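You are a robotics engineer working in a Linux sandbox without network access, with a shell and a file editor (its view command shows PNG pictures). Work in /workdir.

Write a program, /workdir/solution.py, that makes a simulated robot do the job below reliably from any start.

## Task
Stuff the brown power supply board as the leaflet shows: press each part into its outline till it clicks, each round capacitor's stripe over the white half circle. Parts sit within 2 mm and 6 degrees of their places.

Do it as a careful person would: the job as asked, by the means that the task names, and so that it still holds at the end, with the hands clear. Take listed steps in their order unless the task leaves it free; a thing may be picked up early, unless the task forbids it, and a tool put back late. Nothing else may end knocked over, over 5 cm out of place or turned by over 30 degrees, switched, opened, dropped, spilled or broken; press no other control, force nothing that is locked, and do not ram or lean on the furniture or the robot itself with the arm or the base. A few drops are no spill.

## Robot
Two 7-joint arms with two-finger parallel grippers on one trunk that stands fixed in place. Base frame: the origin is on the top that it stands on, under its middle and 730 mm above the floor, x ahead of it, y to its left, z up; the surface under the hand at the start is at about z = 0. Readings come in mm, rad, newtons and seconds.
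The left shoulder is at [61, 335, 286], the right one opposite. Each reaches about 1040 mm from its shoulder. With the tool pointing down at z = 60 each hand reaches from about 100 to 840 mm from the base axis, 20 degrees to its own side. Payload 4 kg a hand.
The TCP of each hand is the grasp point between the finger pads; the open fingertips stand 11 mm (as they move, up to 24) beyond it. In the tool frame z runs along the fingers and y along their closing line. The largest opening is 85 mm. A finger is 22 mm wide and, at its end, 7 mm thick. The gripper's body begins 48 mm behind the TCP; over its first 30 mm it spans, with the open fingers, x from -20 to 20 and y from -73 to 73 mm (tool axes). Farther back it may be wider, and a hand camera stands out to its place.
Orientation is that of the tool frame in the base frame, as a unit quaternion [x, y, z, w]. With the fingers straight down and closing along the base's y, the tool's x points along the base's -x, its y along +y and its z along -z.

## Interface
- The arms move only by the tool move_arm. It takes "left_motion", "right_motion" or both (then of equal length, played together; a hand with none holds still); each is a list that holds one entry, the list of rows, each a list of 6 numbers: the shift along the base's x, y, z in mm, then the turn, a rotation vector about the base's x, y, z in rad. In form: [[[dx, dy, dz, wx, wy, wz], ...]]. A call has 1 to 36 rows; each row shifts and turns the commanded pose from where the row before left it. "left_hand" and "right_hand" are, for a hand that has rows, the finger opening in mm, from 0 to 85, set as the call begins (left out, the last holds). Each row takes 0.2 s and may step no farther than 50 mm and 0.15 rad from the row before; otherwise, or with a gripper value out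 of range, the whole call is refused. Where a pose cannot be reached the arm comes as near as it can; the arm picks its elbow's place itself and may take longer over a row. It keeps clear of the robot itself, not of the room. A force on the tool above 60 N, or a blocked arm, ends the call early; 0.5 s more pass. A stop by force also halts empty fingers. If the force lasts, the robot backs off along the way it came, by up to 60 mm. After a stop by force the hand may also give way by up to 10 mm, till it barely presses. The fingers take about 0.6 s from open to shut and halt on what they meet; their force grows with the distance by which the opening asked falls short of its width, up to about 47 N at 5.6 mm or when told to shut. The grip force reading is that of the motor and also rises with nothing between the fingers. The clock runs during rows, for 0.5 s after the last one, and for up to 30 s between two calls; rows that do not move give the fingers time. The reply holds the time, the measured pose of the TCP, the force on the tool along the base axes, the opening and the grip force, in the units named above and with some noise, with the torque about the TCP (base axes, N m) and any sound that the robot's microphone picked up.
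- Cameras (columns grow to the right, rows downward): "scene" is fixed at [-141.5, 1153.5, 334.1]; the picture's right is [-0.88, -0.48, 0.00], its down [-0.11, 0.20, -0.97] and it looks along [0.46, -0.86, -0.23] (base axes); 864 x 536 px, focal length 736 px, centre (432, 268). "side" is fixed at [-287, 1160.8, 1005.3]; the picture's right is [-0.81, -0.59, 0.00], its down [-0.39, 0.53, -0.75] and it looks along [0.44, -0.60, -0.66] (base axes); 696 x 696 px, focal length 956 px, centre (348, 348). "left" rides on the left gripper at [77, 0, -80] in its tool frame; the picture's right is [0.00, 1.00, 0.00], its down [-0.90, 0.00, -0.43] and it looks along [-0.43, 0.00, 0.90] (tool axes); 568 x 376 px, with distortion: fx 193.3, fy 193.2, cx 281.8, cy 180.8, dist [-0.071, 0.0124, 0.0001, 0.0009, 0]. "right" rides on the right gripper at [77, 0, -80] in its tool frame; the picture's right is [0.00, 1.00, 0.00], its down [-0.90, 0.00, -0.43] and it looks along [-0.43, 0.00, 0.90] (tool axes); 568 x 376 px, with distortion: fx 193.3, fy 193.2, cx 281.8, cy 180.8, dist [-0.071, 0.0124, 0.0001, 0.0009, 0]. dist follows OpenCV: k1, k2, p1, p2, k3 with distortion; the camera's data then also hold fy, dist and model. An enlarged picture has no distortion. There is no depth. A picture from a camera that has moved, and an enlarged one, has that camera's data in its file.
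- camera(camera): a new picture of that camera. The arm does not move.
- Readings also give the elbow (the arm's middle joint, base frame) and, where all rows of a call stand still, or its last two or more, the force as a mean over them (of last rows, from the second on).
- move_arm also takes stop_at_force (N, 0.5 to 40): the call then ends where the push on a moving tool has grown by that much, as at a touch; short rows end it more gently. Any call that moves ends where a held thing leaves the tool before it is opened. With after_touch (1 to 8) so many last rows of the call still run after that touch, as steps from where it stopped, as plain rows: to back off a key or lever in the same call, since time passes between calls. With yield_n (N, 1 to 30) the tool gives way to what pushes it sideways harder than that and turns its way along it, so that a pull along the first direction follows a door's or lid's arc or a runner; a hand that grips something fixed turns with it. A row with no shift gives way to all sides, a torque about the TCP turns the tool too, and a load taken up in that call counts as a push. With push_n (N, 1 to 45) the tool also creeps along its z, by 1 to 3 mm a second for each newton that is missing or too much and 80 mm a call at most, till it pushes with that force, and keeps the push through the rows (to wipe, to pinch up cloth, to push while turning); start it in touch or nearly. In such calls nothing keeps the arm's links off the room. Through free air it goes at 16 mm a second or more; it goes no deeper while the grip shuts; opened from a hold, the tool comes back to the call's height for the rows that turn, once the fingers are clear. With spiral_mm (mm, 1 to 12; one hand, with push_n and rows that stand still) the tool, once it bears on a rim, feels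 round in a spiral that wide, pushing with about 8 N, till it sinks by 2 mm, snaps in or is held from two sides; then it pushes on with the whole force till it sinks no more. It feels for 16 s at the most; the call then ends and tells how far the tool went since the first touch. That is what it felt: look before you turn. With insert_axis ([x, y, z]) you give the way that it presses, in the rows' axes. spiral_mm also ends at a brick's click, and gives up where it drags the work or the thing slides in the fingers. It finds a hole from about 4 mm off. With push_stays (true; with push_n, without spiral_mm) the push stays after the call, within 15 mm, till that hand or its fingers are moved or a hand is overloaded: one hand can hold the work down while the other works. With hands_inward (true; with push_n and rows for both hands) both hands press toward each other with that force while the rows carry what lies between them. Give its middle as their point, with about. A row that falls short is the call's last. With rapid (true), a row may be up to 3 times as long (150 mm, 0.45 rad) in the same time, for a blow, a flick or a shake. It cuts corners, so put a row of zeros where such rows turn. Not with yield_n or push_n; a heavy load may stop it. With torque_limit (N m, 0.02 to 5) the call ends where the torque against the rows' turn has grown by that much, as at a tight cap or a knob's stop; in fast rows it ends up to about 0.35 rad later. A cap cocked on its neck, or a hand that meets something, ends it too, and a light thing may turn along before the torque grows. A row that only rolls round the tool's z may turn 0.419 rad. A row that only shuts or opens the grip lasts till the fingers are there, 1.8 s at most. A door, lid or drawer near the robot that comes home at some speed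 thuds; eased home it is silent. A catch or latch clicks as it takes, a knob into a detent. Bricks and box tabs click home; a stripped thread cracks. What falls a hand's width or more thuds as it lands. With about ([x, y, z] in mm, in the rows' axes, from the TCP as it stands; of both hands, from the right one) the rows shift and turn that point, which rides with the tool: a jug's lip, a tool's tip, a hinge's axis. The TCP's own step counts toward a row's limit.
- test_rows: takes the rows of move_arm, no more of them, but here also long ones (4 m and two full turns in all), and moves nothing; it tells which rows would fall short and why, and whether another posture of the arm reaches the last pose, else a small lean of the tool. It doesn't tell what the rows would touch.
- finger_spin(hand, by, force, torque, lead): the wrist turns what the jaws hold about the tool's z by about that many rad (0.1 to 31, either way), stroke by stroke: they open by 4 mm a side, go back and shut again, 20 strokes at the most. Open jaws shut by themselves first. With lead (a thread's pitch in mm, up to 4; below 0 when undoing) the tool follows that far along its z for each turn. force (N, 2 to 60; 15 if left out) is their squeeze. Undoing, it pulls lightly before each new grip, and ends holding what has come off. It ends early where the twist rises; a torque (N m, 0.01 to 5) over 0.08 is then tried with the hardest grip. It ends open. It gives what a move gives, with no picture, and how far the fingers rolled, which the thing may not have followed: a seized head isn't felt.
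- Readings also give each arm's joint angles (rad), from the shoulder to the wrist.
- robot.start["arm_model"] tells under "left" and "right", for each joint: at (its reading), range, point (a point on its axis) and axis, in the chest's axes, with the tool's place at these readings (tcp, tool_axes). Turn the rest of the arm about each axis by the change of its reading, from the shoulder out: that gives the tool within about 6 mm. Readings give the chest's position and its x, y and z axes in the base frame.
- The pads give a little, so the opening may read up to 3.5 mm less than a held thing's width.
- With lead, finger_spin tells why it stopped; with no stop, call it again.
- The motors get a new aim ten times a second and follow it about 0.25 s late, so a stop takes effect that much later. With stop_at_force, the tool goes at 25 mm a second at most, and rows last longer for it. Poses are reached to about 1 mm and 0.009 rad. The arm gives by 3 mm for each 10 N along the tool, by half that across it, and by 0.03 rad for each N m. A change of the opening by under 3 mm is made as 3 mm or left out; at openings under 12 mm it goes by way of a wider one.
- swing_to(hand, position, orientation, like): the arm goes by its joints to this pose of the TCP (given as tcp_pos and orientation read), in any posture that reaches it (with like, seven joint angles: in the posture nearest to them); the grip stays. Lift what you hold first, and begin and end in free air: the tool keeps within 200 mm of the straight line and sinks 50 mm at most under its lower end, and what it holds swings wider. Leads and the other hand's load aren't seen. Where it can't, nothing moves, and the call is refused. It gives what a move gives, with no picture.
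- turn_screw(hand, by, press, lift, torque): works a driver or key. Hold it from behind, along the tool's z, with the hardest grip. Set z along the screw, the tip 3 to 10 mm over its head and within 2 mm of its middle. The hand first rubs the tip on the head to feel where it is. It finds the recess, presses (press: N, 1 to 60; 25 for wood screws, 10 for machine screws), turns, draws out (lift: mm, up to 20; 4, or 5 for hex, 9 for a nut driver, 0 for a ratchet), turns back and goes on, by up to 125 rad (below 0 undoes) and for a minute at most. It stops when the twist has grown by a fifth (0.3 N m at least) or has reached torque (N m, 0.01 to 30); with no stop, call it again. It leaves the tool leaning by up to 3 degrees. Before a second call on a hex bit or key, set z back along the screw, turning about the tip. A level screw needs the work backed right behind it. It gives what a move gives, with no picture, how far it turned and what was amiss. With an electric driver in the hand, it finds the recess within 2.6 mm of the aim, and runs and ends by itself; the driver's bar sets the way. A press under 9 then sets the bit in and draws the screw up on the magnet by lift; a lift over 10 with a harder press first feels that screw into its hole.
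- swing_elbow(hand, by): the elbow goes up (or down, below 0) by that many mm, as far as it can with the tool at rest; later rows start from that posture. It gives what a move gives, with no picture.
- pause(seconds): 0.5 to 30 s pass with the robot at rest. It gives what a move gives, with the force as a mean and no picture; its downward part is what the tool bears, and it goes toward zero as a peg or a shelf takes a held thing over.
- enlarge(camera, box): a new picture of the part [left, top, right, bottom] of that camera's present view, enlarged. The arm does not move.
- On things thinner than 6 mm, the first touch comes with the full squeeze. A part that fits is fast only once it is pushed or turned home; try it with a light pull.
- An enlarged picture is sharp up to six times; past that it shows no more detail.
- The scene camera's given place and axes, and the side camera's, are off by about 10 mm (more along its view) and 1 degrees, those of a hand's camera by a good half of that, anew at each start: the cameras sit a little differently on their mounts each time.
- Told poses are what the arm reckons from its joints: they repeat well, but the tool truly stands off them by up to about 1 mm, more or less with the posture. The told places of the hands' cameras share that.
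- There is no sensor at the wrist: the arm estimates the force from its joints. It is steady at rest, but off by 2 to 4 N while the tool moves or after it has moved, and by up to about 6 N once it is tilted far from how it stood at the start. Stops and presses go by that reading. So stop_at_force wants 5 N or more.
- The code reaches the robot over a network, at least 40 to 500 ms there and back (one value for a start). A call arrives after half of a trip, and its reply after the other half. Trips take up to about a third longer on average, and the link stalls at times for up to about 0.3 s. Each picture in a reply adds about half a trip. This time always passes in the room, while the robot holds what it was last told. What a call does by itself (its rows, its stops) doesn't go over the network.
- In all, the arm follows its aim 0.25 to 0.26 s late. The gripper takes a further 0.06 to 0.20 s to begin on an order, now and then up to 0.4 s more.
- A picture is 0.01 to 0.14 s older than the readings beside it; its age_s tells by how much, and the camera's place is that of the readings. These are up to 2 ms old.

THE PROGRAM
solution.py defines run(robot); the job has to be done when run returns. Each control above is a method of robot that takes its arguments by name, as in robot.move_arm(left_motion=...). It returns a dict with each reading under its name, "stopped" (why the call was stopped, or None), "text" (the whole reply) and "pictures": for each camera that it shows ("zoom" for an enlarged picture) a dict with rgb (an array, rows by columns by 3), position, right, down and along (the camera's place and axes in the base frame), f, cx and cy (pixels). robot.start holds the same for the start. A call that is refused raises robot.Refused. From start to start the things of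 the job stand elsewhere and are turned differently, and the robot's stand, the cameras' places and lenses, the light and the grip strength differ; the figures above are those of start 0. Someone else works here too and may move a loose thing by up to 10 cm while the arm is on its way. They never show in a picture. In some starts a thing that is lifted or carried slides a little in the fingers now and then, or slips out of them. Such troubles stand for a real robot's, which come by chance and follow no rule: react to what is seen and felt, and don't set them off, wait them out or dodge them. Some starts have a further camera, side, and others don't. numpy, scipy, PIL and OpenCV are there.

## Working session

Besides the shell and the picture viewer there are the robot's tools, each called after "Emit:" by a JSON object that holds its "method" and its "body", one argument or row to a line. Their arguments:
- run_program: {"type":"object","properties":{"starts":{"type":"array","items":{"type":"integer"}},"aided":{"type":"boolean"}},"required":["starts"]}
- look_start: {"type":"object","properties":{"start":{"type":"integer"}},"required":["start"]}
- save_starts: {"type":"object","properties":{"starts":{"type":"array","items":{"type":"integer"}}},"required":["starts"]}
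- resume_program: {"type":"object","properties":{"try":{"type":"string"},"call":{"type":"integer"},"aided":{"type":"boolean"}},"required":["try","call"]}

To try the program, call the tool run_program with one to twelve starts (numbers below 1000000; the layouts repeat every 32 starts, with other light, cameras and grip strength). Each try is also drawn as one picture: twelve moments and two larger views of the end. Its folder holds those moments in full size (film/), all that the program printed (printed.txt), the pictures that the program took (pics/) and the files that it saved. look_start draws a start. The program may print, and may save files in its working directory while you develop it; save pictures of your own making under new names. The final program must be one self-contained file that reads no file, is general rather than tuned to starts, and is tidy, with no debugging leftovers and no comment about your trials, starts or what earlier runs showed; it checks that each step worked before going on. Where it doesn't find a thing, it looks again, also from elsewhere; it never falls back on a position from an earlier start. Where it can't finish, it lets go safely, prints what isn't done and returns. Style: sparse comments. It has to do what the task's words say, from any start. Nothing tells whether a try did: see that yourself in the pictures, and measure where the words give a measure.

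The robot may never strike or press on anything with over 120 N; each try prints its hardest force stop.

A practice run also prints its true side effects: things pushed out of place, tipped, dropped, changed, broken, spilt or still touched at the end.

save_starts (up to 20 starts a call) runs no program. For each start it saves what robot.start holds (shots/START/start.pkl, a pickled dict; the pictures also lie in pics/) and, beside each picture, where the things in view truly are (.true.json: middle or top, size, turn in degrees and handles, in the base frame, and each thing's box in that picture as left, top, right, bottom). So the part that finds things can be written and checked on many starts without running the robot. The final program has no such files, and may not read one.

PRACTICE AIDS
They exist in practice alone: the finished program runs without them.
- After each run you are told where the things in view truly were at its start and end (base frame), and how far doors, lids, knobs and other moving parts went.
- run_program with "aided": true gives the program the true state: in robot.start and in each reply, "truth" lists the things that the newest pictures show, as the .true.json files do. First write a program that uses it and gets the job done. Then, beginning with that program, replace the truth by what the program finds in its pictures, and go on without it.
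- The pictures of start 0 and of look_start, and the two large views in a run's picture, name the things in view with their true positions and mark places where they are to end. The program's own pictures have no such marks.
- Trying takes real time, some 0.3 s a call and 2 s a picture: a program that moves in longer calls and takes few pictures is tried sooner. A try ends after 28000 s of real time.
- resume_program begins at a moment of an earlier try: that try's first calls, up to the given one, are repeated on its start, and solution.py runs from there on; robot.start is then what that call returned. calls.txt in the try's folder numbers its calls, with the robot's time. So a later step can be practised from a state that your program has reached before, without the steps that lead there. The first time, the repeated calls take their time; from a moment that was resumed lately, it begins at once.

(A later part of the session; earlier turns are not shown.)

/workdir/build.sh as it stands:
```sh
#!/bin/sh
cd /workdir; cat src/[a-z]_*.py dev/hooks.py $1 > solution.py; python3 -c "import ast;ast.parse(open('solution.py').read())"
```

```bash
cd /workdir && cat src/i_job.py src/j_run.py && cat dev/final_subs.py dev/final.py
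```

```text
# The job

class Job:
    def __init__(self, rig):
        self.rig = rig
        rig.room = [Solid(3000, 3000, (-100, 60)), Solid((0, 400), 2000, (0, 320), shift(450) @ turn(Y, 31)), Solid((680, 900), 2000, (0, 2000))]
        self.bench, self.scout, self.planner, self.lacking = None, None, None, 0

    def prepare(self):
        _TAG[0] = 'cal'
        for _ in range(3):
            with suppress(Trouble, self.rig.robot.Refused):
                self.bench = Bench(calibrate(self.rig, find_board(self.rig)))
                break
        else:
            raise Hopeless('the board and its holes were not made out')
        self.scout, self.planner = Scout(self.rig, self.bench), Planner(self.rig, self.bench)
        self.scout.first_survey()
        self.lacking = len(self.scout.lacking())

    def held(self, hand):
        return self.rig.holding(hand).moved(self.rig.pose(hand))

    def hold(self, hand, gap=4.0):
        return Hold(inv(self.rig.holding(hand).pose), self.rig.opening(hand) + 0.3, 0, gap, hand=hand)

    def rise(self, hand):
        """Lifts a hand straight out of the clutter."""
        height = self.rig.pose(hand)[2, 3]
        top = max([45] + [p.middle[2] + p.kind.high[2] / 2 for p in (self.bench.seated if self.bench else [])])
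        if height < top + 70:
            self.rig.step(hand, (top + 75 - height) * Z, pace=20)

    def approach(self, hand, goal, way, guarded=30):
        """Brings the tool to a goal, the last stretch gently and along a given way. Tells how far short a touch stopped it."""
        rig, near = self.rig, shift(*-guarded * way) @ goal
        stopped = rig.line(hand, near, pace=25, rest=2, stop_at_force=14)
        if stopped or max(apart(rig.pose(hand), near)) > 3:
            raise Trouble(f'the {hand} hand does not get near: {stopped}')
        stopped = rig.line(hand, goal, pace=5, rest=2, stop_at_force=7)
        short = (goal - rig.pose(hand))[:3, 3] @ way
        debug('approach', hand, (goal - rig.pose(hand))[:3, 3], round(apart(goal, rig.pose(hand))[1], 2), rig.force(hand), bool(stopped))
        if stopped:
            rig.step(hand, -1.0 * way)
        return short

    def grip(self, hand, width):
        self.rig.fingers(hand, 0, rest=6)
        debug('grip', hand, round(width, 1), self.rig.opening(hand), self.rig.state[hand + '_gripper_force'], self.rig.force(hand))
        return abs(self.rig.opening(hand) - width + 0.8) < 3.2

    def own_view(self, hand, part):
        view = self.rig.glance(hand, part.middle, part.kind.reach + (4 if self.rig.load[hand] else 8))
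        view.slack = 0.05
        return view

    def in_hand(self, hand):
        """A held part as the hand's own camera shows it."""
        _TAG[0] = 'load'
        part = self.held(hand)
        view = self.own_view(hand, part)
        axes = aimed(part.middle - view.pose[:3, 3], view.tool[:3, 1])[:3, :3]
        seen = self.bench.track([view], part, (1.5, 0.4, 0.3, 1, 2.5, 1), axes)[0]
        debug('load', hand, 'score %.2f' % seen.score, np.round(seen.apart(part), 1), (seen.middle - part.middle) @ axes, versus(part))
        keep(seen, [view], part)
        return seen

    def pick(self, part, hold):
        rig, bench, hand = self.rig, self.bench, hold.hand
        rig.focus = part.middle
        rig.fingers(hand, hold.opening, rest=1)
        part.tried.append((hand, part.pose @ hold.pose))
        rig.travel(hand, hold.entry)
        rig.call('pause', seconds=0.5)
        _TAG[0] = 'hover'
        view = self.own_view(hand, part)
        seen = bench.track([view], part, (1.3, 1.3, 0.5, 1.5, 1.5, 2.5))[0]
        # A capacitor that has only rolled is gripped as was planned.
        lying = seen.pose @ turn(Z, part.kind.round * twist_between(inv(part.pose) @ seen.pose, np.eye(4)))
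        far, angle = seen.apart(part)[0], apart(lying, part.pose)[1]
        debug('hover', 'score %.2f' % seen.score, seen.middle - part.middle, round(angle, 1), versus(seen))
        keep(seen, [view], part)
        (bench.seated if part in bench.seated else bench.loose).remove(part)
        goal, begin = lying @ hold.pose, rig.pose(hand)
        try:
            if seen.score < 0.45 or far > 4 or angle > 8:
                raise Trouble('a part does not lie as it did')
            if self.approach(hand, goal, goal[:3, 2]) > 2:
                raise Trouble('the fingers met something')
            if not self.grip(hand, hold.width):
                raise Trouble('a grip missed')
            rig.load[hand] = seen.moved(inv(rig.pose(hand)))
            self.draw_out(hand, part, hold)
        except Trouble:
            rig.load[hand] = None
            rig.fingers(hand, hold.opening)
            rig.step(hand, min((begin - rig.pose(hand))[:3, 3] @ goal[:3, 2], 0) * goal[:3, 2], pace=15)
            self.rise(hand)
            if self.revisit(part) and len(part.tried) > 1:
                self.scout.follow(self.scout.overview(part.middle * [1, 1, 0]), 4)
            raise
        self.rise(hand)

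    def draw_out(self, hand, part, hold):
        """Eases a gripped part out of its place. If it snags, it is slid along, and at last pulled patiently."""
        rig, start = self.rig, self.rig.pose(hand)

        def gets_to(by):
            stopped = rig.line(hand, shift(*by) @ start, pace=6, rest=0, stop_at_force=10)
            rig.holding(hand)
            return not stopped

        def comes_up():
            return gets_to((rig.pose(hand) - start)[:3, 3] + 25 * Z)

        if gets_to(25 * hold.out) and hold.out[2] > 0.8 or comes_up():
            return
        debug('SNAG', (rig.pose(hand) - start)[:3, 3], hold.out)
        for by in [] if self.bench.on_board(part.middle) else self.planner.slides(part, hold):
            gets_to((rig.pose(hand) - start)[:3, 3] * [1, 1, 0])
            if gets_to(by) and comes_up():
                return
            debug(' slide', by, (rig.pose(hand) - start)[:3, 3])
        gets_to(0 * Z)
        zero = rig.force(hand)[2]
        for pull in (20, 20, 20, 30, 30, 40, 40):
            rig.step(hand, np.clip((pull + rig.force(hand)[2] - zero) / 3, 0, 7) * Z, pace=2, rest=18)
            rig.holding(hand)
            debug(' pull', pull, (rig.pose(hand) - start)[:3, 3], rig.force(hand))
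            if (rig.pose(hand) - start)[2, 3] > 6 and comes_up():
                return
        rig.line(hand, start, pace=6, stop_at_force=10)
        raise Trouble('a part is caught')

    def revisit(self, part):
        """Looks anew where a part was, and notes it if it is there."""
        _TAG[0] = 'revisit'
        again = self.scout.inspect([key for key in KINDS if KINDS[key] is part.kind], part.middle)
        if again:
            again.moves, again.tried = part.moves, part.tried
        return again

    def drag(self, part):
        """Shifts a part that cannot be gripped where it lies."""
        rig = self.rig
        self.bench.loose.remove(part)
        rig.focus, part.tried, part.moves = part.middle, [], part.moves + 1
        try:
            hand, goal, entry, by = self.planner.dragging(part)
            debug('drag', part.kind.label, part.middle, hand, by)
            rig.fingers(hand, 0, rest=1)
            rig.travel(hand, entry)
            self.approach(hand, shift(z=-5) @ goal, -Z)
            rig.rows(hand, np.zeros((4, 6)), push_n=7)
            rig.step(hand, by, pace=3, push_n=7, stop_at_force=20)
            part.middle = part.middle + (rig.pose(hand) - goal)[:3, 3] * [0.8, 0.8, 0]
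            self.rise(hand)
        finally:
            self.revisit(part)

    def put_down(self, hand, moves=0):
        """Lays a held part on a free spot that both hands reach."""
        rig, load = self.rig, self.rig.holding(hand)
        pose, entry = self.planner.resting(hand)
        rig.travel(hand, entry)
        part = Part(load.kind, pose)
        part.moves = moves
        self.approach(hand, shift(z=-4) @ pose @ inv(load.pose), -Z)
        rig.fingers(hand, rig.opening(hand) + 12)
        rig.load[hand] = None
        self.rise(hand)
        self.revisit(part)

    def measure(self, holder, views, twins=True):
        """Fits a held part to the other camera's views and the hand's own. Gives it as the other arm has it."""
        rig, part = self.rig, self.held(holder)
        own = self.own_view(holder, part)
        own.slack = 1.2
        for view in views:
            view.slack = 0.3
        found = self.bench.track(views + [own], part, (2.5, 2.5, 2.5, 4, 4, 4), twins=twins)
        best = found[0]
        best.sure = best.score > SURE and lead(found) > 0.06
        debug('measure', holder, len(views), 'score %.2f lead %.2f' % (best.score, lead(found)), best.middle - part.middle, round(best.apart(part)[1], 1), versus(best))
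        keep(best, views + [own], part)
        if best.score > 0.3:
            rig.load[holder] = best.moved(inv(own.tool) @ shift(*-best.offset))
        return best

    def examine(self, holder, views=(), twins=True):
        """Looks at a held part with the other camera till it is sure which way round it is."""
        views, rig = list(views), self.rig
        for count in range(4):
            part = self.held(holder)
            wish = 0.6 * SIGHTS @ part.pose[:3, 2] - np.abs(SIGHTS @ part.pose[:3, 2]) + part.kind.round * np.abs(SIGHTS @ part.pose[:3, 1])
            if count or not views:
                _TAG[0] = 'examine'
                own = View(None, 0, (0, 0), rig.pose(holder) @ rig.mount[holder])
                views.append(self.scout.another_look(part.middle, part.kind.reach + 6, views + [own], wish))
            seen = self.measure(holder, views, twins)
            if seen.sure:
                break
        if seen.score < 0.3:
            raise Trouble('a held part is not made out')
        return views, seen

    def show(self, hand):
        """Holds a part up between the arms and measures how it sits in the fingers."""
        ways = slant(90 if hand == 'right' else -90, [0, 25, 50])
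        self.rig.reach(hand, (aimed(ways, X, self.bench.clearing + 180 * Z)[:, None] @ turn(Z, range(0, 360, 30))).reshape(-1, 4, 4))
        self.examine(hand)

    def hand_over(self, giver, lasts):
        """Passes a part to the other hand, and gives that hand's hold."""
        rig, planner, taker = self.rig, self.planner, OTHER[giver]
        for _ in range(3):
            rig.travel(giver, planner.offer(self.hold(giver), lasts))
            views, part = self.examine(giver)
            for _ in range(3):
                last, entry = planner.taking(self.hold(giver), lasts, part)
                if last is None:
                    break
                if max(apart(rig.pose(taker), part.pose @ last.pose @ shift(z=-75))) < 12 and len(views) > 1:
                    return self.take(giver, last, part)
                rig.fingers(taker, last.opening, rest=1)
                rig.travel(taker, entry)
                rig.call('pause', seconds=0.5)
                _TAG[0] = 'taker'
                views.append(rig.glance(taker, part.middle, part.kind.reach + 6))
                part = self.measure(giver, views)
        raise Trouble('the hands do not meet')

    def take(self, giver, last, part):
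        rig, taker, goal = self.rig, last.hand, part.pose @ last.pose
        rig.fingers(taker, last.opening, rest=1)
        if self.approach(taker, goal, goal[:3, 2]) > 1.5 or not self.grip(taker, last.width):
            rig.fingers(taker, last.opening)
            rig.step(taker, -70 * goal[:3, 2], pace=15)
            last.cost += 2
            raise Trouble('the taking hand did not get hold')
        rig.load[taker], rig.load[giver] = part.moved(inv(goal)), None
        rig.fingers(giver, rig.opening(giver) + 9)
        rig.step(giver, -25 * rig.pose(giver)[:3, 2], pace=6, rest=0)
        rig.step(giver, -45 * rig.pose(giver)[:3, 2], pace=15, rest=3)
        _TAG[0] = 'giver'
        self.examine(taker, [rig.glance(giver, part.middle, part.kind.reach + 6)], twins=part.kind.round or not part.sure)
        return last

    def push(self, hand, most):
        """Presses straight down, harder step by step, till something snaps in or gives way."""
        rig, start, zero = self.rig, self.rig.pose(hand), self.rig.force(hand)
        force, total, moved, by = 0 * Z, 0 * Z, 0 * Z, -2.2 * Z
        for _ in range(20):
            if 'snap' in rig.heard or force[2] > most or moved[2] < -5.5:
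                break
            stopped = rig.step(hand, by, pace=2, rest=2)
            total, moved, force = total + by, (rig.pose(hand) - start)[:3, 3], rig.force(hand) - zero
            debug(' push', moved, force, total, stopped, rig.heard)
            if stopped:
                return 'snap' in rig.heard
            # The arm gives more along the tool than across it; this keeps the force upright.
            by = 0.2 * force * [1, 1, 0] + (total - moved) * min(5.5 / max(force[2], 1), 1.5)
            by = by if by[2] < -1 else -2.2 * Z
        rig.step(hand, moved - total, pace=5)
        return 'snap' in rig.heard

    def feel(self, hand, seat, offset):
        """Sets a held part on its place and feels for the holes. Tells whether the pins went in."""
        rig = self.rig
        if self.approach(hand, shift(*offset, PIN + 1.5) @ seat @ self.hold(hand).pose, -Z, guarded=22) > 2:
            return False
        rig.heard = ''
        stopped = rig.rows(hand, np.zeros((2, 6)), push_n=4, spiral_mm=3, insert_axis=[0, 0, -1]) or ''
        *aside, height = (self.held(hand).pose - seat)[:3, 3]
        debug('spiral', apply(inv(seat), self.held(hand).pose[:3, 3]), rig.force(hand), [l[-30:] for l in rig.state['text'].splitlines() if 'first touch' in l], (stopped or '')[22:-46], rig.heard)
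        return 'snap' in rig.heard or norm(aside) < 3.5 and height < (PIN + 0.5 if 'sank' in stopped else PIN / 2)

    def insert(self, hand, seat):
        rig, bench, kind = self.rig, self.bench, self.held(hand).kind
        for count, offset in enumerate([(0, 0), (0, 0), (0, 0), (2.5, 0), (-2.5, 0), (0, 2.5), (0, -2.5)]):
            if count in (1, 2):
                self.show(hand)
            hold = self.hold(hand, gap=0.5)
            (entry,), (cost,) = self.planner.entries(hand, seat @ hold.pose, -Z, (70, 100, 140), ease=0.18)
            if np.isinf(cost) or min(hold.gaps([p.solids[0] for p in bench.seated], seat)) < -0.5:
                raise Trouble('a part cannot be seated as it is held')
            rig.travel(hand, entry)
            far, angle = self.in_hand(hand).apart(self.held(hand))
            if (far < 1 and angle < 4 or count >= 2) and self.feel(hand, seat, offset):
                break
            self.rise(hand)
        else:
            self.lacking = 0
            raise Trouble('the pins do not find their holes')
        if kind.round and 'snap' not in rig.heard:
            twist = twist_between(self.in_hand(hand).pose, seat)
            debug('twist', round(twist, 1))
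            if abs(twist) > 1.2:
                rig.line(hand, seat @ turn(Z, np.clip(twist, -8, 8)) @ inv(seat) @ rig.pose(hand), rest=2)
        home, lean = self.push(hand, 30), rig.pose(hand)[:3, :3]
        rig.load[hand] = None
        rig.fingers(hand, rig.opening(hand) + 5)
        self.rise(hand)
        self.confirm(hand, Part(kind, seat), home, lean)

    def confirm(self, hand, part, home, lean):
        """Notes a part as seated if it has clicked, or does under a harder press, and its stripe is where it belongs."""
        _TAG[0] = 'seated'
        bench, view = self.bench, self.own_view(hand, part)
        found = bench.track([view], part, (1.5, 1.5, 0.8, 2, 2, 2), twins=part.kind.round)
        seen = found[0]
        debug('seated', home, 'score %.2f lead %.2f' % (seen.score, lead(found)), seen.middle - part.middle, round(seen.apart(part)[1], 1), 'twist %.1f' % twist_between(seen.pose, part.pose), versus(seen))
        keep(seen, [view], part)
        turned = part.kind.round and seen.score > SURE and lead(found) > 0.1 and abs(twist_between(seen.pose, part.pose)) > 5.3
        if turned or not home and (seen.score < 0.3 or seen.apart(part)[0] > 6 or not self.press(hand, seen, lean)):
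            if not self.revisit(part) and seen.score > SURE:
                bench.loose.append(seen)
            raise Trouble('a part did not click home as it should')
        bench.seated.append(part)
        self.rig.room = bench.room()

    def press(self, hand, part, lean):
        """Presses a part home with the tips of the shut fingers."""
        rig = self.rig
        rig.fingers(hand, 0)
        top = apply(part.pose, np.r_[part.kind.pins.mean(0), part.kind.high[2]])
        goal = frame(lean, top - lowest_tip(frame(lean)) - 5 * Z)
        home = self.approach(hand, goal, -Z) < 9 and self.push(hand, 50)
        self.rise(hand)
        return home

    def choose(self, kind, lasts):
        """The part to move next, one of this kind or one that is in the way, and the hold for it, if there is one."""
        bench, scout, planner = self.bench, self.scout, self.planner
        scout.search(lambda: len(scout.lacking()) <= self.lacking, rounds=3)
        if not scout.search(lambda: any(p.kind is kind for p in bench.loose)):
            raise Hopeless(f'a {kind.name} was not found')
        self.lacking = len(scout.lacking())
        strays = [p for p in bench.loose if bench.on_board(p.middle)]
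        wanted, options = strays[:1] or [p for p in bench.loose if p.kind is kind], []
        for part in wanted:
            hold = len(part.tried) < 4 and planner.plan(part, lasts if part.kind is kind else [])
            options += [(part, hold)] if hold else []
            if hold and hold.cost < 3:
                break
        if options:
            return min(options, key=lambda o: o[1].cost)
        # Where dragging has not freed a part on the board, even a seated neighbour has to make room.
        stuck = wanted[0]
        others = bench.loose + bench.seated * (stuck in strays and stuck.moves > 1)
        for part in sorted(others, key=lambda p: p.solids[0].distance(stuck.middle)):
            hold = part not in wanted and part.solids[0].distance(stuck.middle) < 50 and planner.plan(part, [])
            if hold:
                return part, hold
        return stuck, None

    def todo(self):
        taken = [p.pose[:3, 3] for p in self.bench.seated] if self.bench else []
        return [slot for slot in SLOTS if not any(norm(at - self.bench.seat(slot)[:3, 3]) < 1 for at in taken)]

    def stuff(self, slot):
        rig, kind, seat = self.rig, KINDS[slot[0]], self.bench.seat(slot)
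        lasts = self.planner.last_holds(kind, seat)
        for _ in range(20):
            try:
                self.recover()
                part, hold = self.choose(kind, lasts)
                if hold is None:
                    self.drag(part)
                    continue
                debug('==', slot, round(rig.state['time']), part.kind.label, part.middle, hold.hand, hold.aim, 'cost %.1f w %.1f gap %.1f' % (hold.cost, hold.width, hold.gap), hold.pose[:3, 1], 'down', (part.pose @ hold.pose)[:3, 2])
                self.pick(part, hold)
                if hold.aim == 'move':
                    self.put_down(hold.hand, part.moves + 1)
                    continue
                if hold.aim == 'give':
                    hold = self.hand_over(hold.hand, lasts)
                else:
                    self.show(hold.hand)
                hold.cost += 1
                return self.insert(hold.hand, hold.seat)
            except (Trouble, rig.robot.Refused) as trouble:
                debug('TROUBLE', round(rig.state['time']), trouble)
        raise Hopeless(f'a {kind.name} could not be seated')

    def recover(self):
        """Leaves both hands empty and in free air."""
        for hand in HANDS:
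            self.rise(hand)
        for hand in HANDS:
            if self.rig.load[hand]:
                self.put_down(hand)

    def finish(self):
        """Lets go of what is held and takes the hands away."""
        rig = self.rig
        for _ in range(3):
            with suppress(Trouble, rig.robot.Refused):
                self.recover()
                for hand in HANDS:
                    rig.park(hand)
                return
        for hand in HANDS:
            if rig.load[hand]:
                rig.step(hand, -rig.pose(hand)[2, 3] * Z, stop_at_force=7)
                rig.fingers(hand, rig.opening(hand) + 12)
                self.rise(hand)


def run(robot):
    job = Job(Rig(robot))
    try:
        job.prepare()
        dump(job)
        for _ in range(2 * len(SLOTS)):
            if job.todo():
                job.stuff(job.todo()[0])
    except (Trouble, Hopeless, robot.Refused) as trouble:
        print(f'Stopped: {trouble}.')
    finally:
        job.finish()
    debug('END', len(SLOTS) - len(job.todo()), 'cpu', _time.process_time(), 'time', job.rig.state['time'])
    print('Not seated: ' + ', '.join(KINDS[slot[0]].name for slot in job.todo()) if job.todo() else 'All parts are seated.')
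sub('''            except self.robot.Refused as refusal:
''','''            except self.robot.Refused:
''')
sub('''            except Trouble as trouble:
                continue
            rig.call''','''            except Trouble:
                continue
            rig.call''')
sub('''            try:
                if not self.inspect(keys + sorted(set(lacking) - set(keys)) * (len(lacking) < 3), place):
                    self.barren.append((key, place))
            except Trouble as trouble:
                continue
''','''            with suppress(Trouble):
                if not self.inspect(keys + sorted(set(lacking) - set(keys)) * (len(lacking) < 3), place):
                    self.barren.append((key, place))
''')
sub('''            except (Trouble, rig.robot.Refused) as trouble:
        raise Hopeless(f'a {kind.name} could not be seated')''','''            except (Trouble, rig.robot.Refused) as trouble:
                reason = trouble
        raise Hopeless(f'a {kind.name} could not be seated ({reason})')''')
sub('''    result = least_squares(errors, np.zeros(len(prior)), max_nfev=12)
    return unpack(result.x)[:2]''','''    return unpack(least_squares(errors, np.zeros(len(prior)), max_nfev=12).x)[:2]''')
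sub('''        seen = self.bench.track([view], part, (1.5, 0.4, 0.3, 1, 2.5, 1), axes)[0]
        return seen''','''        return self.bench.track([view], part, (1.5, 0.4, 0.3, 1, 2.5, 1), axes)[0]''')
import glob,re,ast,sys
s=''.join(open(f).read() for f in sorted(glob.glob('/workdir/src/[a-z]_*.py')))
drop=re.compile(r"\s*(debug\(|trace\(|record\(|keep\(|dump\(|_TAG\[0\] =|for _k, _v in|last = tries)")
s=''.join(l for l in s.splitlines(True) if not drop.match(l))
def sub(a,b):
    global s
    assert s.count(a)==1,(s.count(a),a); s=s.replace(a,b)
exec(open('/workdir/dev/final_subs.py').read())
t=ast.parse(s)
for bad in ('debug','trace','_TAG','versus','_time','pickle','open(','.label'): assert bad not in s,bad
# unused names
for f in [n for n in ast.walk(t) if isinstance(n,ast.FunctionDef)]:
    st={n.id for n in ast.walk(f) if isinstance(n,ast.Name) and isinstance(n.ctx,ast.Store)}|{a.arg for a in f.args.args}|{h.name for h in ast.walk(f) if isinstance(h,ast.ExceptHandler) and h.name}
    ld={n.id for n in ast.walk(f) if isinstance(n,ast.Name) and isinstance(n.ctx,ast.Load)}
    if st-ld-{'_','self'}: print('unused in',f.name,st-ld-{'_','self'})
names=[n.name for n in ast.walk(t) if isinstance(n,(ast.FunctionDef,ast.ClassDef))]+[n.id for a in t.body if isinstance(a,ast.Assign) for n in ast.walk(a) if isinstance(n,ast.Name) and isinstance(n.ctx,ast.Store)]
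for n in set(names):
    if len(re.findall(r'\b%s\b'%n,s))<2: print('never used',n)
for a in {n.attr for n in ast.walk(t) if isinstance(n,ast.Attribute) and isinstance(n.ctx,ast.Store)}-{n.attr for n in ast.walk(t) if isinstance(n,ast.Attribute) and isinstance(n.ctx,ast.Load)}: print('attr never read',a)
open(sys.argv[1],'w').write(s); print(len(s.splitlines()),'lines, longest',max(map(len,s.splitlines())))
```

```bash
cd /workdir && ./build.sh && export OMP_NUM_THREADS=1 OPENBLAS_NUM_THREADS=1 && cat dev/mock.py | head -120; (time timeout 500 python3 dev/mock.py 7) 2>&1 | tail -20
```

```text
exec(open('/workdir/dev/v.py').read())
_TAG=['']
def trace(*a): pass
def keep(*a): pass
def versus(*a): return ''
VERB=os.environ.get('V')
def debug(*a):
    if VERB or a[0] in ('==','TROUBLE','stand','recover'): print(*a,flush=True)
class Mock:
    class Refused(Exception): pass
    def __init__(self,s):
        self.start=pickle.load(open(f'/workdir/shots/{s}/start.pkl','rb')); self.st=dict(self.start); self.st.setdefault('stopped',None); self.width=20; self.t=0
        self.chain={h:Chain(self.start['arm_model'][h],self.start['chest position']) for h in HANDS}; self.worst=99
    def put(self,h,q):
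        T=self.chain[h].forward(q)[0][0]; self.st=dict(self.st)
        self.st.update({h+'_joint angles':list(q),h+'_tcp_pos':list(T[:3,3]),h+'_orientation':list(Rot.from_matrix(T[:3,:3]).as_quat())})
    def out(self,dt,stopped=None,text=''):
        self.t+=dt; self.st=dict(self.st,time=self.t,stopped=stopped,text=text); return self.st
    def swing_to(self,hand,position,orientation,like): self.put(hand,np.array(like)); return self.out(3)
    def pause(self,seconds): return self.out(seconds)
    def move_arm(self,**k):
        h='left' if 'left_motion' in k else 'right'; q=np.array(self.st[h+'_joint angles']); T=self.chain[h].forward(q)[0][0]; rows=k[h+'_motion'][0]
        assert 1<=len(rows)<=36
        for r in rows:
            assert norm(r[:3])<=50 and norm(r[3:])<=.15,r
            T=nudged(T,r); q,ok=self.chain[h].solve(T,q,margin=0.0); q=q[0]
            if not ok[0]: print('   falls short',h,T[:3,3],q)
        self.put(h,q)
        if h+'_hand' in k: self.st[h+'_grip_width']=k[h+'_hand'] or self.width
        if 'spiral_mm' in k: return self.out(5,'it sank','heard: snap')
        return self.out(.2*len(rows)+.5)
def run_mock(s):
    rig,b,pl=planning(s); m=Mock(s); rig=Rig(m); job=Job(rig); rig.room=b.room(); job.bench=b; job.scout=Scout(rig,b); job.planner=Planner(rig,b)
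    def glance(hand,place,reach):
        v=View(None,1,(0,0),rig.pose(hand)@rig.mount[hand]); v.tool=rig.pose(hand); return v
    rig.glance=glance
    Part.offset=0*Z; b.track=lambda views,part,*a,**k:[Part(part.kind,part.pose,1.0)]
    g=job.grip
    def grip(hand,width): m.width=width-.3; return g(hand,width)
    job.grip=grip
    def revisit(part): b.loose.append(part); return part
    job.revisit=revisit
    def search(found,rounds=6): return found()
    job.scout.search=search
    for slot in SLOTS:
        try: job.stuff(slot)
        except Hopeless as e: print('HOPELESS',e); b.seated.append(Part(KINDS[slot[0]],b.seat(slot)))
    job.finish(); print('done',s,'time',round(m.t),'cpu',round(time.process_time()))
if __name__=='__main__':
    for s in map(int,sys.argv[1:]): run_mock(s)
== ('yellow', -66, 6) 448 yellow [ 95.68 589.85   6.23] left move cost 4.3 w 26.0 gap 4.5 [1. 0. 0.] down [ 0.13 -0.22 -0.97]
== ('yellow', -66, 6) 473 yellow [320.  210.3   6. ] right give cost 1.2 w 26.0 gap 4.5 [1. 0. 0.] down [ 0. -0. -1.]
== ('green', 68, 18) 531 green [428.2  200.24   8.01] right give cost 1.6 w 16.0 gap 4.5 [0.1  0.99 0.  ] down [-0. -0. -1.]
== ('green', 103, 18) 583 green [503.48 755.71   8.11] left give cost 1.6 w 16.1 gap 4.5 [0.09 1.   0.  ] down [ 0.  0. -1.]
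== ('green', 103, -18) 649 green [142.7  581.57   8.09] left give cost 1.7 w 16.1 gap 4.5 [-0.09 -1.    0.  ] down [-0.  0. -1.]
== ('black', 68, -18) 712 black [487.6  175.51   6.29] left give cost 2.3 w 12.5 gap 4.5 [ 0.19 -0.98  0.  ] down [-0.  0. -1.]
== ('black', 55, -56) 776 black [197.62 237.18   6.26] right give cost 2.5 w 12.5 gap 4.5 [-0.11 -0.99  0.  ] down [-0.  0. -1.]
== ('choke', -31, 56) 830 choke [346.11 747.62   9.01] left give cost 4.1 w 22.0 gap 4.5 [1. 0. 0.] down [ 0.01  0.04 -1.  ]
== ('choke', -26, 6) 893 choke [187.28 477.77   9.05] left move cost 4.4 w 25.0 gap 4.5 [-1. -0.  0.] down [-0.22 -0.14 -0.97]
== ('choke', -26, 6) 925 choke [440.  170.3   9. ] right give cost 1.6 w 25.0 gap 4.5 [-1.  0.  0.] down [-0.  0. -1.]
== ('large', 23, 3) 979 large [167.32 300.15  19.13] left give cost 4.0 w 28.0 gap 4.5 [0. 1. 0.] down [-0.27  0.65 -0.71]
== ('teal', 20, -52) 1046 teal [343.29 129.96   9.52] left give cost 3.0 w 18.0 gap 4.5 [-1.  0.  0.] down [-0.06 -0.02 -1.  ]
== ('brown', -60, -50) 1113 brown [517.73  86.76  12.53] right give cost 1.7 w 24.9 gap 4.5 [ 0.19 -0.98  0.  ] down [-0.26  0.03 -0.97]
== ('sink', 23, 58) 1168 sink [256.46 753.53   7.51] left give cost 2.0 w 40.0 gap 4.5 [-1.  0.  0.] down [ 0. -0. -1.]
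== ('sink', 86, 58) 1238 sink [431.88 -76.74   7.55] right give cost 1.2 w 40.0 gap 4.5 [1. 0. 0.] down [ 0.01  0.   -1.  ]
done 7 time 1304 cpu 59

real	1m0.083s
user	0m58.500s
sys	0m0.333s
```

Emit:
{"method": "run_program", "body": {
  "starts": [53,48,49,50,52,68,70,39]
}}

```text
start 53: the program ran to its end; ended at 3145 s after 1462 calls; force stops 1, the hardest at 60 N; side effects: none; picture: runs/036_start53/film.png
truly, at the start (base frame, mm): short white header middle [69.0, 59.0, 5.0], turned -93.0 degrees; long cream header middle [104.0, 530.0, 5.0], turned 27.0 degrees; blue relay middle [336.0, 617.0, 8.0], turned -59.0 degrees; yellow block capacitor middle [188.0, 18.0, 6.0], turned 120.0 degrees; yellow block capacitor middle [390.0, 260.0, 6.0], turned -45.0 degrees; red dipped capacitor middle [177.0, 627.0, 6.0], turned 178.0 degrees; red dipped capacitor middle [189.0, 402.0, 7.0], turned 159.0 degrees; black round capacitor middle [405.0, -4.0, 6.0], turned 164.0 degrees; black round capacitor middle [262.0, 109.0, 6.0], turned -121.0 degrees; green round capacitor middle [185.0, 595.0, 8.0], turned 125.0 degrees; green round capacitor middle [400.0, 402.0, 8.0], turned -177.0 degrees; green round capacitor middle [473.0, -198.0, 8.0], turned -104.0 degrees; copper line choke middle [449.0, 581.0, 9.0], turned 121.0 degrees; copper line choke middle [367.0, 572.0, 9.0], turned -171.0 degrees; small teal transformer middle [272.0, 44.0, 10.0], turned 129.0 degrees; large yellow transformer middle [393.0, 59.0, 17.0], turned -167.0 degrees
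truly, at the end (base frame, mm): short white header middle [329.0, 368.0, 34.0], turned -90.0 degrees; long cream header middle [211.0, 163.0, 34.0], turned 90.0 degrees; blue relay middle [277.0, 364.0, 36.0], turned -90.0 degrees; yellow block capacitor middle [277.0, 326.0, 38.0], turned 90.0 degrees; yellow block capacitor middle [329.0, 332.0, 38.0], turned 90.0 degrees; red dipped capacitor middle [219.0, 362.0, 37.0], turned 90.0 degrees; red dipped capacitor middle [219.0, 278.0, 37.0], turned -90.0 degrees; black round capacitor middle [253.0, 192.0, 38.0], turned -89.0 degrees; black round capacitor middle [215.0, 205.0, 38.0], turned -90.0 degrees; green round capacitor middle [289.0, 192.0, 41.0], turned -90.0 degrees; green round capacitor middle [253.0, 157.0, 41.0], turned -90.0 degrees; green round capacitor middle [289.0, 157.0, 41.0], turned -92.0 degrees; copper line choke middle [327.0, 291.0, 40.0], turned 90.0 degrees; copper line choke middle [277.0, 286.0, 40.0], turned 90.0 degrees; small teal transformer middle [219.0, 240.0, 38.0], turned -90.0 degrees; large yellow transformer middle [274.0, 237.0, 43.0], turned -90.0 degrees
All parts are seated.

start 48: the program ran to its end; ended at 3260 s after 1356 calls; force stops 0; side effects: none; picture: runs/036_start48/film.png
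truly, at the start (base frame, mm): short white header middle [208.0, -153.0, 5.0], turned -12.0 degrees; long cream header middle [206.0, 312.0, 5.0], turned -65.0 degrees; blue relay middle [443.0, 450.0, 8.0], turned -9.0 degrees; yellow block capacitor middle [201.0, 125.0, 6.0], turned -60.0 degrees; yellow block capacitor middle [540.0, 499.0, 6.0], turned 23.0 degrees; red dipped capacitor middle [460.0, 405.0, 6.0], turned 12.0 degrees; red dipped capacitor middle [464.0, 663.0, 6.0], turned -13.0 degrees; black round capacitor middle [207.0, 72.0, 6.0], turned -103.0 degrees; black round capacitor middle [440.0, 28.0, 6.0], turned 151.0 degrees; green round capacitor middle [187.0, 642.0, 8.0], turned 142.0 degrees; green round capacitor middle [195.0, 364.0, 8.0], turned -43.0 degrees; green round capacitor middle [158.0, 109.0, 8.0], turned 77.0 degrees; copper line choke middle [456.0, 324.0, 9.0], turned 25.0 degrees; copper line choke middle [173.0, 536.0, 9.0], turned -174.0 degrees; small teal transformer middle [273.0, 102.0, 10.0], turned 131.0 degrees; large yellow transformer middle [388.0, -195.0, 17.0], turned 127.0 degrees
truly, at the end (base frame, mm): short white header middle [379.0, 418.0, 34.0], turned -90.0 degrees; long cream header middle [261.0, 213.0, 34.0], turned 90.0 degrees; blue relay middle [327.0, 414.0, 36.0], turned -90.0 degrees; yellow block capacitor middle [327.0, 376.0, 38.0], turned -90.0 degrees; yellow block capacitor middle [379.0, 382.0, 38.0], turned 90.0 degrees; red dipped capacitor middle [269.0, 412.0, 37.0], turned -90.0 degrees; red dipped capacitor middle [269.0, 328.0, 37.0], turned 91.0 degrees; black round capacitor middle [265.0, 255.0, 38.0], turned -91.0 degrees; black round capacitor middle [303.0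, 242.0, 38.0], turned -90.0 degrees; green round capacitor middle [339.0, 242.0, 41.0], turned -91.0 degrees; green round capacitor middle [303.0, 207.0, 41.0], turned -91.0 degrees; green round capacitor middle [339.0, 207.0, 41.0], turned -90.0 degrees; copper line choke middle [327.0, 336.0, 40.0], turned -90.0 degrees; copper line choke middle [377.0, 341.0, 40.0], turned -90.0 degrees; small teal transformer middle [269.0, 290.0, 38.0], turned -90.0 degrees; large yellow transformer middle [324.0, 287.0, 43.0], turned -90.0 degrees
All parts are seated.

start 49: the program ran to its end; ended at 3008 s after 1529 calls; force stops 0; side effects: none; picture: runs/036_start49/film.png
truly, at the start (base frame, mm): short white header middle [167.0, 74.0, 5.0], turned -85.0 degrees; long cream header middle [582.0, 374.0, 5.0], turned 52.0 degrees; blue relay middle [201.0, 508.0, 8.0], turned 146.0 degrees; yellow block capacitor middle [332.0, -321.0, 6.0], turned -168.0 degrees; yellow block capacitor middle [209.0, 344.0, 6.0], turned 33.0 degrees; red dipped capacitor middle [443.0, 203.0, 6.0], turned -22.0 degrees; red dipped capacitor middle [267.0, 587.0, 6.0], turned 1.0 degrees; black round capacitor middle [316.0, -272.0, 6.0], turned -100.0 degrees; black round capacitor middle [133.0, 157.0, 6.0], turned 106.0 degrees; green round capacitor middle [160.0, 267.0, 8.0], turned 58.0 degrees; green round capacitor middle [537.0, 451.0, 8.0], turned 38.0 degrees; green round capacitor middle [411.0, -297.0, 8.0], turned -77.0 degrees; copper line choke middle [145.0, 326.0, 9.0], turned 44.0 degrees; copper line choke middle [508.0, 526.0, 9.0], turned 144.0 degrees; small teal transformer middle [530.0, -126.0, 10.0], turned 91.0 degrees; large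 yellow transformer middle [242.0, -292.0, 17.0], turned 168.0 degrees
truly, at the end (base frame, mm): short white header middle [379.0, 318.0, 34.0], turned 90.0 degrees; long cream header middle [261.0, 113.0, 34.0], turned -89.0 degrees; blue relay middle [327.0, 314.0, 36.0], turned -89.0 degrees; yellow block capacitor middle [379.0, 282.0, 38.0], turned 91.0 degrees; yellow block capacitor middle [327.0, 276.0, 38.0], turned 89.0 degrees; red dipped capacitor middle [269.0, 312.0, 37.0], turned 90.0 degrees; red dipped capacitor middle [269.0, 228.0, 37.0], turned 90.0 degrees; black round capacitor middle [265.0, 155.0, 38.0], turned -89.0 degrees; black round capacitor middle [303.0, 142.0, 38.0], turned -90.0 degrees; green round capacitor middle [303.0, 107.0, 41.0], turned -90.0 degrees; green round capacitor middle [339.0, 142.0, 41.0], turned -89.0 degrees; green round capacitor middle [339.0, 107.0, 41.0], turned -90.0 degrees; copper line choke middle [327.0, 236.0, 40.0], turned 90.0 degrees; copper line choke middle [377.0, 241.0, 40.0], turned 90.0 degrees; small teal transformer middle [269.0, 190.0, 38.0], turned -90.0 degrees; large yellow transformer middle [324.0, 187.0, 43.0], turned -90.0 degrees
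All parts are seated.

start 50: the program ran to its end; ended at 4100 s after 1690 calls; force stops 0; side effects: none; picture: runs/036_start50/film.png
truly, at the start (base frame, mm): short white header middle [421.0, 289.0, 5.0], turned 142.0 degrees; long cream header middle [411.0, 674.0, 5.0], turned -155.0 degrees; blue relay middle [362.0, 452.0, 8.0], turned -178.0 degrees; yellow block capacitor middle [140.0, 147.0, 6.0], turned -135.0 degrees; yellow block capacitor middle [167.0, 552.0, 6.0], turned 74.0 degrees; red dipped capacitor middle [267.0, 573.0, 23.0], turned -41.0 degrees; red dipped capacitor middle [462.0, 238.0, 6.0], turned 88.0 degrees; black round capacitor middle [374.0, -151.0, 9.0], turned -68.0 degrees; black round capacitor middle [589.0, -55.0, 6.0], turned -135.0 degrees; green round capacitor middle [148.0, 404.0, 8.0], turned 7.0 degrees; green round capacitor middle [196.0, 400.0, 8.0], turned -63.0 degrees; green round capacitor middle [222.0, 157.0, 8.0], turned -50.0 degrees; copper line choke middle [456.0, 406.0, 9.0], turned -175.0 degrees; copper line choke middle [349.0, 632.0, 9.0], turned 124.0 degrees; small teal transformer middle [366.0, 157.0, 10.0], turned -51.0 degrees; large yellow transformer middle [348.0, 83.0, 17.0], turned -134.0 degrees
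truly, at the end (base frame, mm): short white header middle [379.0, 418.0, 34.0], turned -90.0 degrees; long cream header middle [261.0, 213.0, 34.0], turned 91.0 degrees; blue relay middle [327.0, 414.0, 36.0], turned -90.0 degrees; yellow block capacitor middle [327.0, 376.0, 38.0], turned -90.0 degrees; yellow block capacitor middle [379.0, 382.0, 38.0], turned -90.0 degrees; red dipped capacitor middle [269.0, 328.0, 37.0], turned -90.0 degrees; red dipped capacitor middle [269.0, 412.0, 37.0], turned -90.0 degrees; black round capacitor middle [265.0, 255.0, 38.0], turned -90.0 degrees; black round capacitor middle [303.0, 242.0, 38.0], turned -89.0 degrees; green round capacitor middle [303.0, 207.0, 41.0], turned -89.0 degrees; green round capacitor middle [339.0, 242.0, 41.0], turned -90.0 degrees; green round capacitor middle [339.0, 207.0, 41.0], turned -90.0 degrees; copper line choke middle [377.0, 341.0, 40.0], turned -90.0 degrees; copper line choke middle [327.0, 336.0, 40.0], turned -90.0 degrees; small teal transformer middle [269.0, 290.0, 38.0], turned -90.0 degrees; large yellow transformer middle [324.0, 287.0, 43.0], turned -90.0 degrees
All parts are seated.

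start 52: the program ran to its end; ended at 3908 s after 1777 calls; force stops 0; side effects: none; picture: runs/036_start52/film.png
truly, at the start (base frame, mm): short white header middle [388.0, 162.0, 5.0], turned -22.0 degrees; long cream header middle [221.0, 576.0, 19.0], turned 73.0 degrees; blue relay middle [503.0, 530.0, 10.0], turned 164.0 degrees; yellow block capacitor middle [545.0, -126.0, 6.0], turned -25.0 degrees; yellow block capacitor middle [361.0, 704.0, 6.0], turned 171.0 degrees; red dipped capacitor middle [407.0, 669.0, 6.0], turned -125.0 degrees; red dipped capacitor middle [427.0, 444.0, 6.0], turned 8.0 degrees; black round capacitor middle [352.0, 100.0, 6.0], turned 56.0 degrees; black round capacitor middle [290.0, 143.0, 6.0], turned -1.0 degrees; green round capacitor middle [424.0, 289.0, 8.0], turned -24.0 degrees; green round capacitor middle [150.0, 445.0, 8.0], turned 33.0 degrees; green round capacitor middle [213.0, 51.0, 8.0], turned 119.0 degrees; copper line choke middle [203.0, 265.0, 9.0], turned 93.0 degrees; copper line choke middle [472.0, 369.0, 9.0], turned 173.0 degrees; small teal transformer middle [472.0, 224.0, 10.0], turned -135.0 degrees; large yellow transformer middle [598.0, -107.0, 17.0], turned -71.0 degrees
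truly, at the end (base frame, mm): short white header middle [379.0, 418.0, 34.0], turned 90.0 degrees; long cream header middle [261.0, 213.0, 34.0], turned -90.0 degrees; blue relay middle [327.0, 414.0, 36.0], turned -90.0 degrees; yellow block capacitor middle [379.0, 382.0, 38.0], turned -90.0 degrees; yellow block capacitor middle [327.0, 376.0, 38.0], turned -90.0 degrees; red dipped capacitor middle [269.0, 412.0, 37.0], turned -90.0 degrees; red dipped capacitor middle [269.0, 328.0, 37.0], turned 90.0 degrees; black round capacitor middle [265.0, 255.0, 38.0], turned -91.0 degrees; black round capacitor middle [303.0, 242.0, 38.0], turned -91.0 degrees; green round capacitor middle [303.0, 207.0, 41.0], turned -91.0 degrees; green round capacitor middle [339.0, 207.0, 41.0], turned -90.0 degrees; green round capacitor middle [339.0, 242.0, 41.0], turned -90.0 degrees; copper line choke middle [377.0, 341.0, 40.0], turned -91.0 degrees; copper line choke middle [327.0, 336.0, 40.0], turned -90.0 degrees; small teal transformer middle [472.0, 224.0, 10.0], turned -135.0 degrees; large yellow transformer middle [349.0, 271.0, 48.0], turned -48.0 degrees
Stopped: a large yellow transformer was not found.
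Not seated: large yellow transformer, small teal transformer, big brown round capacitor, finned heat sink, finned heat sink

start 68: the program ran to its end; ended at 3069 s after 1458 calls; force stops 0; side effects: none; picture: runs/036_start68/film.png
truly, at the start (base frame, mm): short white header middle [284.0, 40.0, 5.0], turned 125.0 degrees; long cream header middle [150.0, 242.0, 5.0], turned -135.0 degrees; blue relay middle [372.0, 579.0, 8.0], turned 7.0 degrees; yellow block capacitor middle [267.0, -22.0, 6.0], turned -41.0 degrees; yellow block capacitor middle [387.0, 172.0, 7.0], turned -91.0 degrees; red dipped capacitor middle [285.0, 628.0, 6.0], turned 107.0 degrees; red dipped capacitor middle [415.0, 642.0, 6.0], turned -171.0 degrees; black round capacitor middle [121.0, -120.0, 6.0], turned -141.0 degrees; black round capacitor middle [335.0, 111.0, 6.0], turned -35.0 degrees; green round capacitor middle [457.0, 554.0, 8.0], turned -134.0 degrees; green round capacitor middle [98.0, 205.0, 8.0], turned -82.0 degrees; green round capacitor middle [401.0, -213.0, 8.0], turned -89.0 degrees; copper line choke middle [315.0, 403.0, 14.0], turned 0.0 degrees; copper line choke middle [420.0, 239.0, 9.0], turned -6.0 degrees; small teal transformer middle [115.0, -44.0, 10.0], turned -83.0 degrees; large yellow transformer middle [595.0, -117.0, 17.0], turned -160.0 degrees
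truly, at the end (base frame, mm): short white header middle [329.0, 368.0, 34.0], turned -90.0 degrees; long cream header middle [211.0, 163.0, 34.0], turned 90.0 degrees; blue relay middle [277.0, 364.0, 36.0], turned -90.0 degrees; yellow block capacitor middle [277.0, 326.0, 38.0], turned 90.0 degrees; yellow block capacitor middle [329.0, 332.0, 38.0], turned -89.0 degrees; red dipped capacitor middle [219.0, 278.0, 37.0], turned 90.0 degrees; red dipped capacitor middle [219.0, 362.0, 37.0], turned 90.0 degrees; black round capacitor middle [253.0, 192.0, 38.0], turned -90.0 degrees; black round capacitor middle [215.0, 205.0, 38.0], turned -90.0 degrees; green round capacitor middle [253.0, 157.0, 41.0], turned -90.0 degrees; green round capacitor middle [289.0, 157.0, 41.0], turned -91.0 degrees; green round capacitor middle [289.0, 192.0, 41.0], turned -90.0 degrees; copper line choke middle [277.0, 286.0, 40.0], turned 90.0 degrees; copper line choke middle [327.0, 291.0, 40.0], turned 90.0 degrees; small teal transformer middle [219.0, 240.0, 38.0], turned -90.0 degrees; large yellow transformer middle [274.0, 237.0, 43.0], turned -90.0 degrees
All parts are seated.

start 70: the program ran to its end; ended at 2930 s after 1386 calls; force stops 0; side effects: none; picture: runs/036_start70/film.png
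truly, at the start (base frame, mm): short white header middle [482.0, -28.0, 5.0], turned -101.0 degrees; long cream header middle [185.0, 310.0, 5.0], turned -89.0 degrees; blue relay middle [450.0, 517.0, 8.0], turned 148.0 degrees; yellow block capacitor middle [221.0, 21.0, 6.0], turned 153.0 degrees; yellow block capacitor middle [385.0, 438.0, 23.0], turned 71.0 degrees; red dipped capacitor middle [472.0, 184.0, 6.0], turned 156.0 degrees; red dipped capacitor middle [286.0, 58.0, 6.0], turned 163.0 degrees; black round capacitor middle [140.0, 36.0, 6.0], turned -161.0 degrees; black round capacitor middle [114.0, -86.0, 6.0], turned 159.0 degrees; green round capacitor middle [195.0, 104.0, 8.0], turned 122.0 degrees; green round capacitor middle [154.0, 366.0, 8.0], turned -98.0 degrees; green round capacitor middle [509.0, -246.0, 8.0], turned -69.0 degrees; copper line choke middle [436.0, 267.0, 9.0], turned -145.0 degrees; copper line choke middle [531.0, 456.0, 9.0], turned -113.0 degrees; small teal transformer middle [477.0, -78.0, 10.0], turned 59.0 degrees; large yellow transformer middle [152.0, -239.0, 17.0], turned -10.0 degrees
truly, at the end (base frame, mm): short white header middle [379.0, 318.0, 34.0], turned -91.0 degrees; long cream header middle [261.0, 113.0, 34.0], turned -91.0 degrees; blue relay middle [327.0, 314.0, 36.0], turned -90.0 degrees; yellow block capacitor middle [379.0, 282.0, 38.0], turned 90.0 degrees; yellow block capacitor middle [327.0, 276.0, 38.0], turned 89.0 degrees; red dipped capacitor middle [269.0, 228.0, 37.0], turned 90.0 degrees; red dipped capacitor middle [269.0, 312.0, 37.0], turned 89.0 degrees; black round capacitor middle [265.0, 155.0, 38.0], turned -91.0 degrees; black round capacitor middle [303.0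, 142.0, 38.0], turned -90.0 degrees; green round capacitor middle [339.0, 142.0, 41.0], turned -89.0 degrees; green round capacitor middle [303.0, 107.0, 41.0], turned -90.0 degrees; green round capacitor middle [339.0, 107.0, 41.0], turned -89.0 degrees; copper line choke middle [327.0, 236.0, 40.0], turned -90.0 degrees; copper line choke middle [377.0, 241.0, 40.0], turned -90.0 degrees; small teal transformer middle [269.0, 190.0, 38.0], turned -90.0 degrees; large yellow transformer middle [324.0, 187.0, 43.0], turned -90.0 degrees
All parts are seated.

start 39: the program ran to its end; ended at 3051 s after 1527 calls; force stops 0; side effects: none; picture: runs/036_start39/film.png
truly, at the start (base frame, mm): short white header middle [83.0, -3.0, 5.0], turned 93.0 degrees; long cream header middle [123.0, 645.0, 5.0], turned -170.0 degrees; blue relay middle [451.0, 550.0, 10.0], turned -85.0 degrees; yellow block capacitor middle [342.0, 242.0, 6.0], turned -8.0 degrees; yellow block capacitor middle [94.0, 591.0, 6.0], turned 31.0 degrees; red dipped capacitor middle [412.0, 752.0, 6.0], turned -47.0 degrees; red dipped capacitor middle [489.0, 509.0, 6.0], turned 55.0 degrees; black round capacitor middle [489.0, 177.0, 6.0], turned 44.0 degrees; black round capacitor middle [198.0, 239.0, 6.0], turned 72.0 degrees; green round capacitor middle [504.0, 753.0, 8.0], turned -75.0 degrees; green round capacitor middle [145.0, 582.0, 8.0], turned 23.0 degrees; green round capacitor middle [426.0, 201.0, 8.0], turned 138.0 degrees; copper line choke middle [346.0, 749.0, 9.0], turned -14.0 degrees; copper line choke middle [185.0, 476.0, 9.0], turned 120.0 degrees; small teal transformer middle [340.0, 129.0, 10.0], turned 106.0 degrees; large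 yellow transformer middle [167.0, 300.0, 17.0], turned 113.0 degrees
truly, at the end (base frame, mm): short white header middle [379.0, 518.0, 34.0], turned -91.0 degrees; long cream header middle [261.0, 313.0, 34.0], turned 91.0 degrees; blue relay middle [327.0, 514.0, 36.0], turned -91.0 degrees; yellow block capacitor middle [379.0, 482.0, 38.0], turned -90.0 degrees; yellow block capacitor middle [327.0, 476.0, 38.0], turned -90.0 degrees; red dipped capacitor middle [269.0, 512.0, 37.0], turned 90.0 degrees; red dipped capacitor middle [269.0, 428.0, 37.0], turned -90.0 degrees; black round capacitor middle [303.0, 342.0, 38.0], turned -91.0 degrees; black round capacitor middle [265.0, 355.0, 38.0], turned -90.0 degrees; green round capacitor middle [339.0, 342.0, 41.0], turned -90.0 degrees; green round capacitor middle [339.0, 307.0, 41.0], turned -90.0 degrees; green round capacitor middle [303.0, 307.0, 41.0], turned -90.0 degrees; copper line choke middle [377.0, 441.0, 40.0], turned -90.0 degrees; copper line choke middle [327.0, 436.0, 40.0], turned 90.0 degrees; small teal transformer middle [269.0, 390.0, 38.0], turned -90.0 degrees; large yellow transformer middle [324.0, 387.0, 43.0], turned -91.0 degrees
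All parts are seated.
```

```bash
cd /workdir && cat dev/lg.sh; grep -n "== ('large'" runs/036_start52/printed.txt; awk '/== \(.large/{f=1} f' runs/036_start52/printed.txt | cut -c1-220 | head -150
```

```text
#!/bin/sh
# shows the story of a run from its first trouble on
sed -n '/^lacking/,$p' /workdir/runs/$1/log.txt | grep -E "${2:-revisit|TROUBLE|HOPE|==|drag|clue|END}" | sed -E 's/\[[^]]*\] down.*//; s/ +/ /g; s/^inspect (clue [0-9]+ [a-z]+ [0-9.]+|revisit).*\] ([a-z]+ score)/\1 \2/; s/stopped: stopped.*left the tool.*/SLIP/' | cut -c1-150
```

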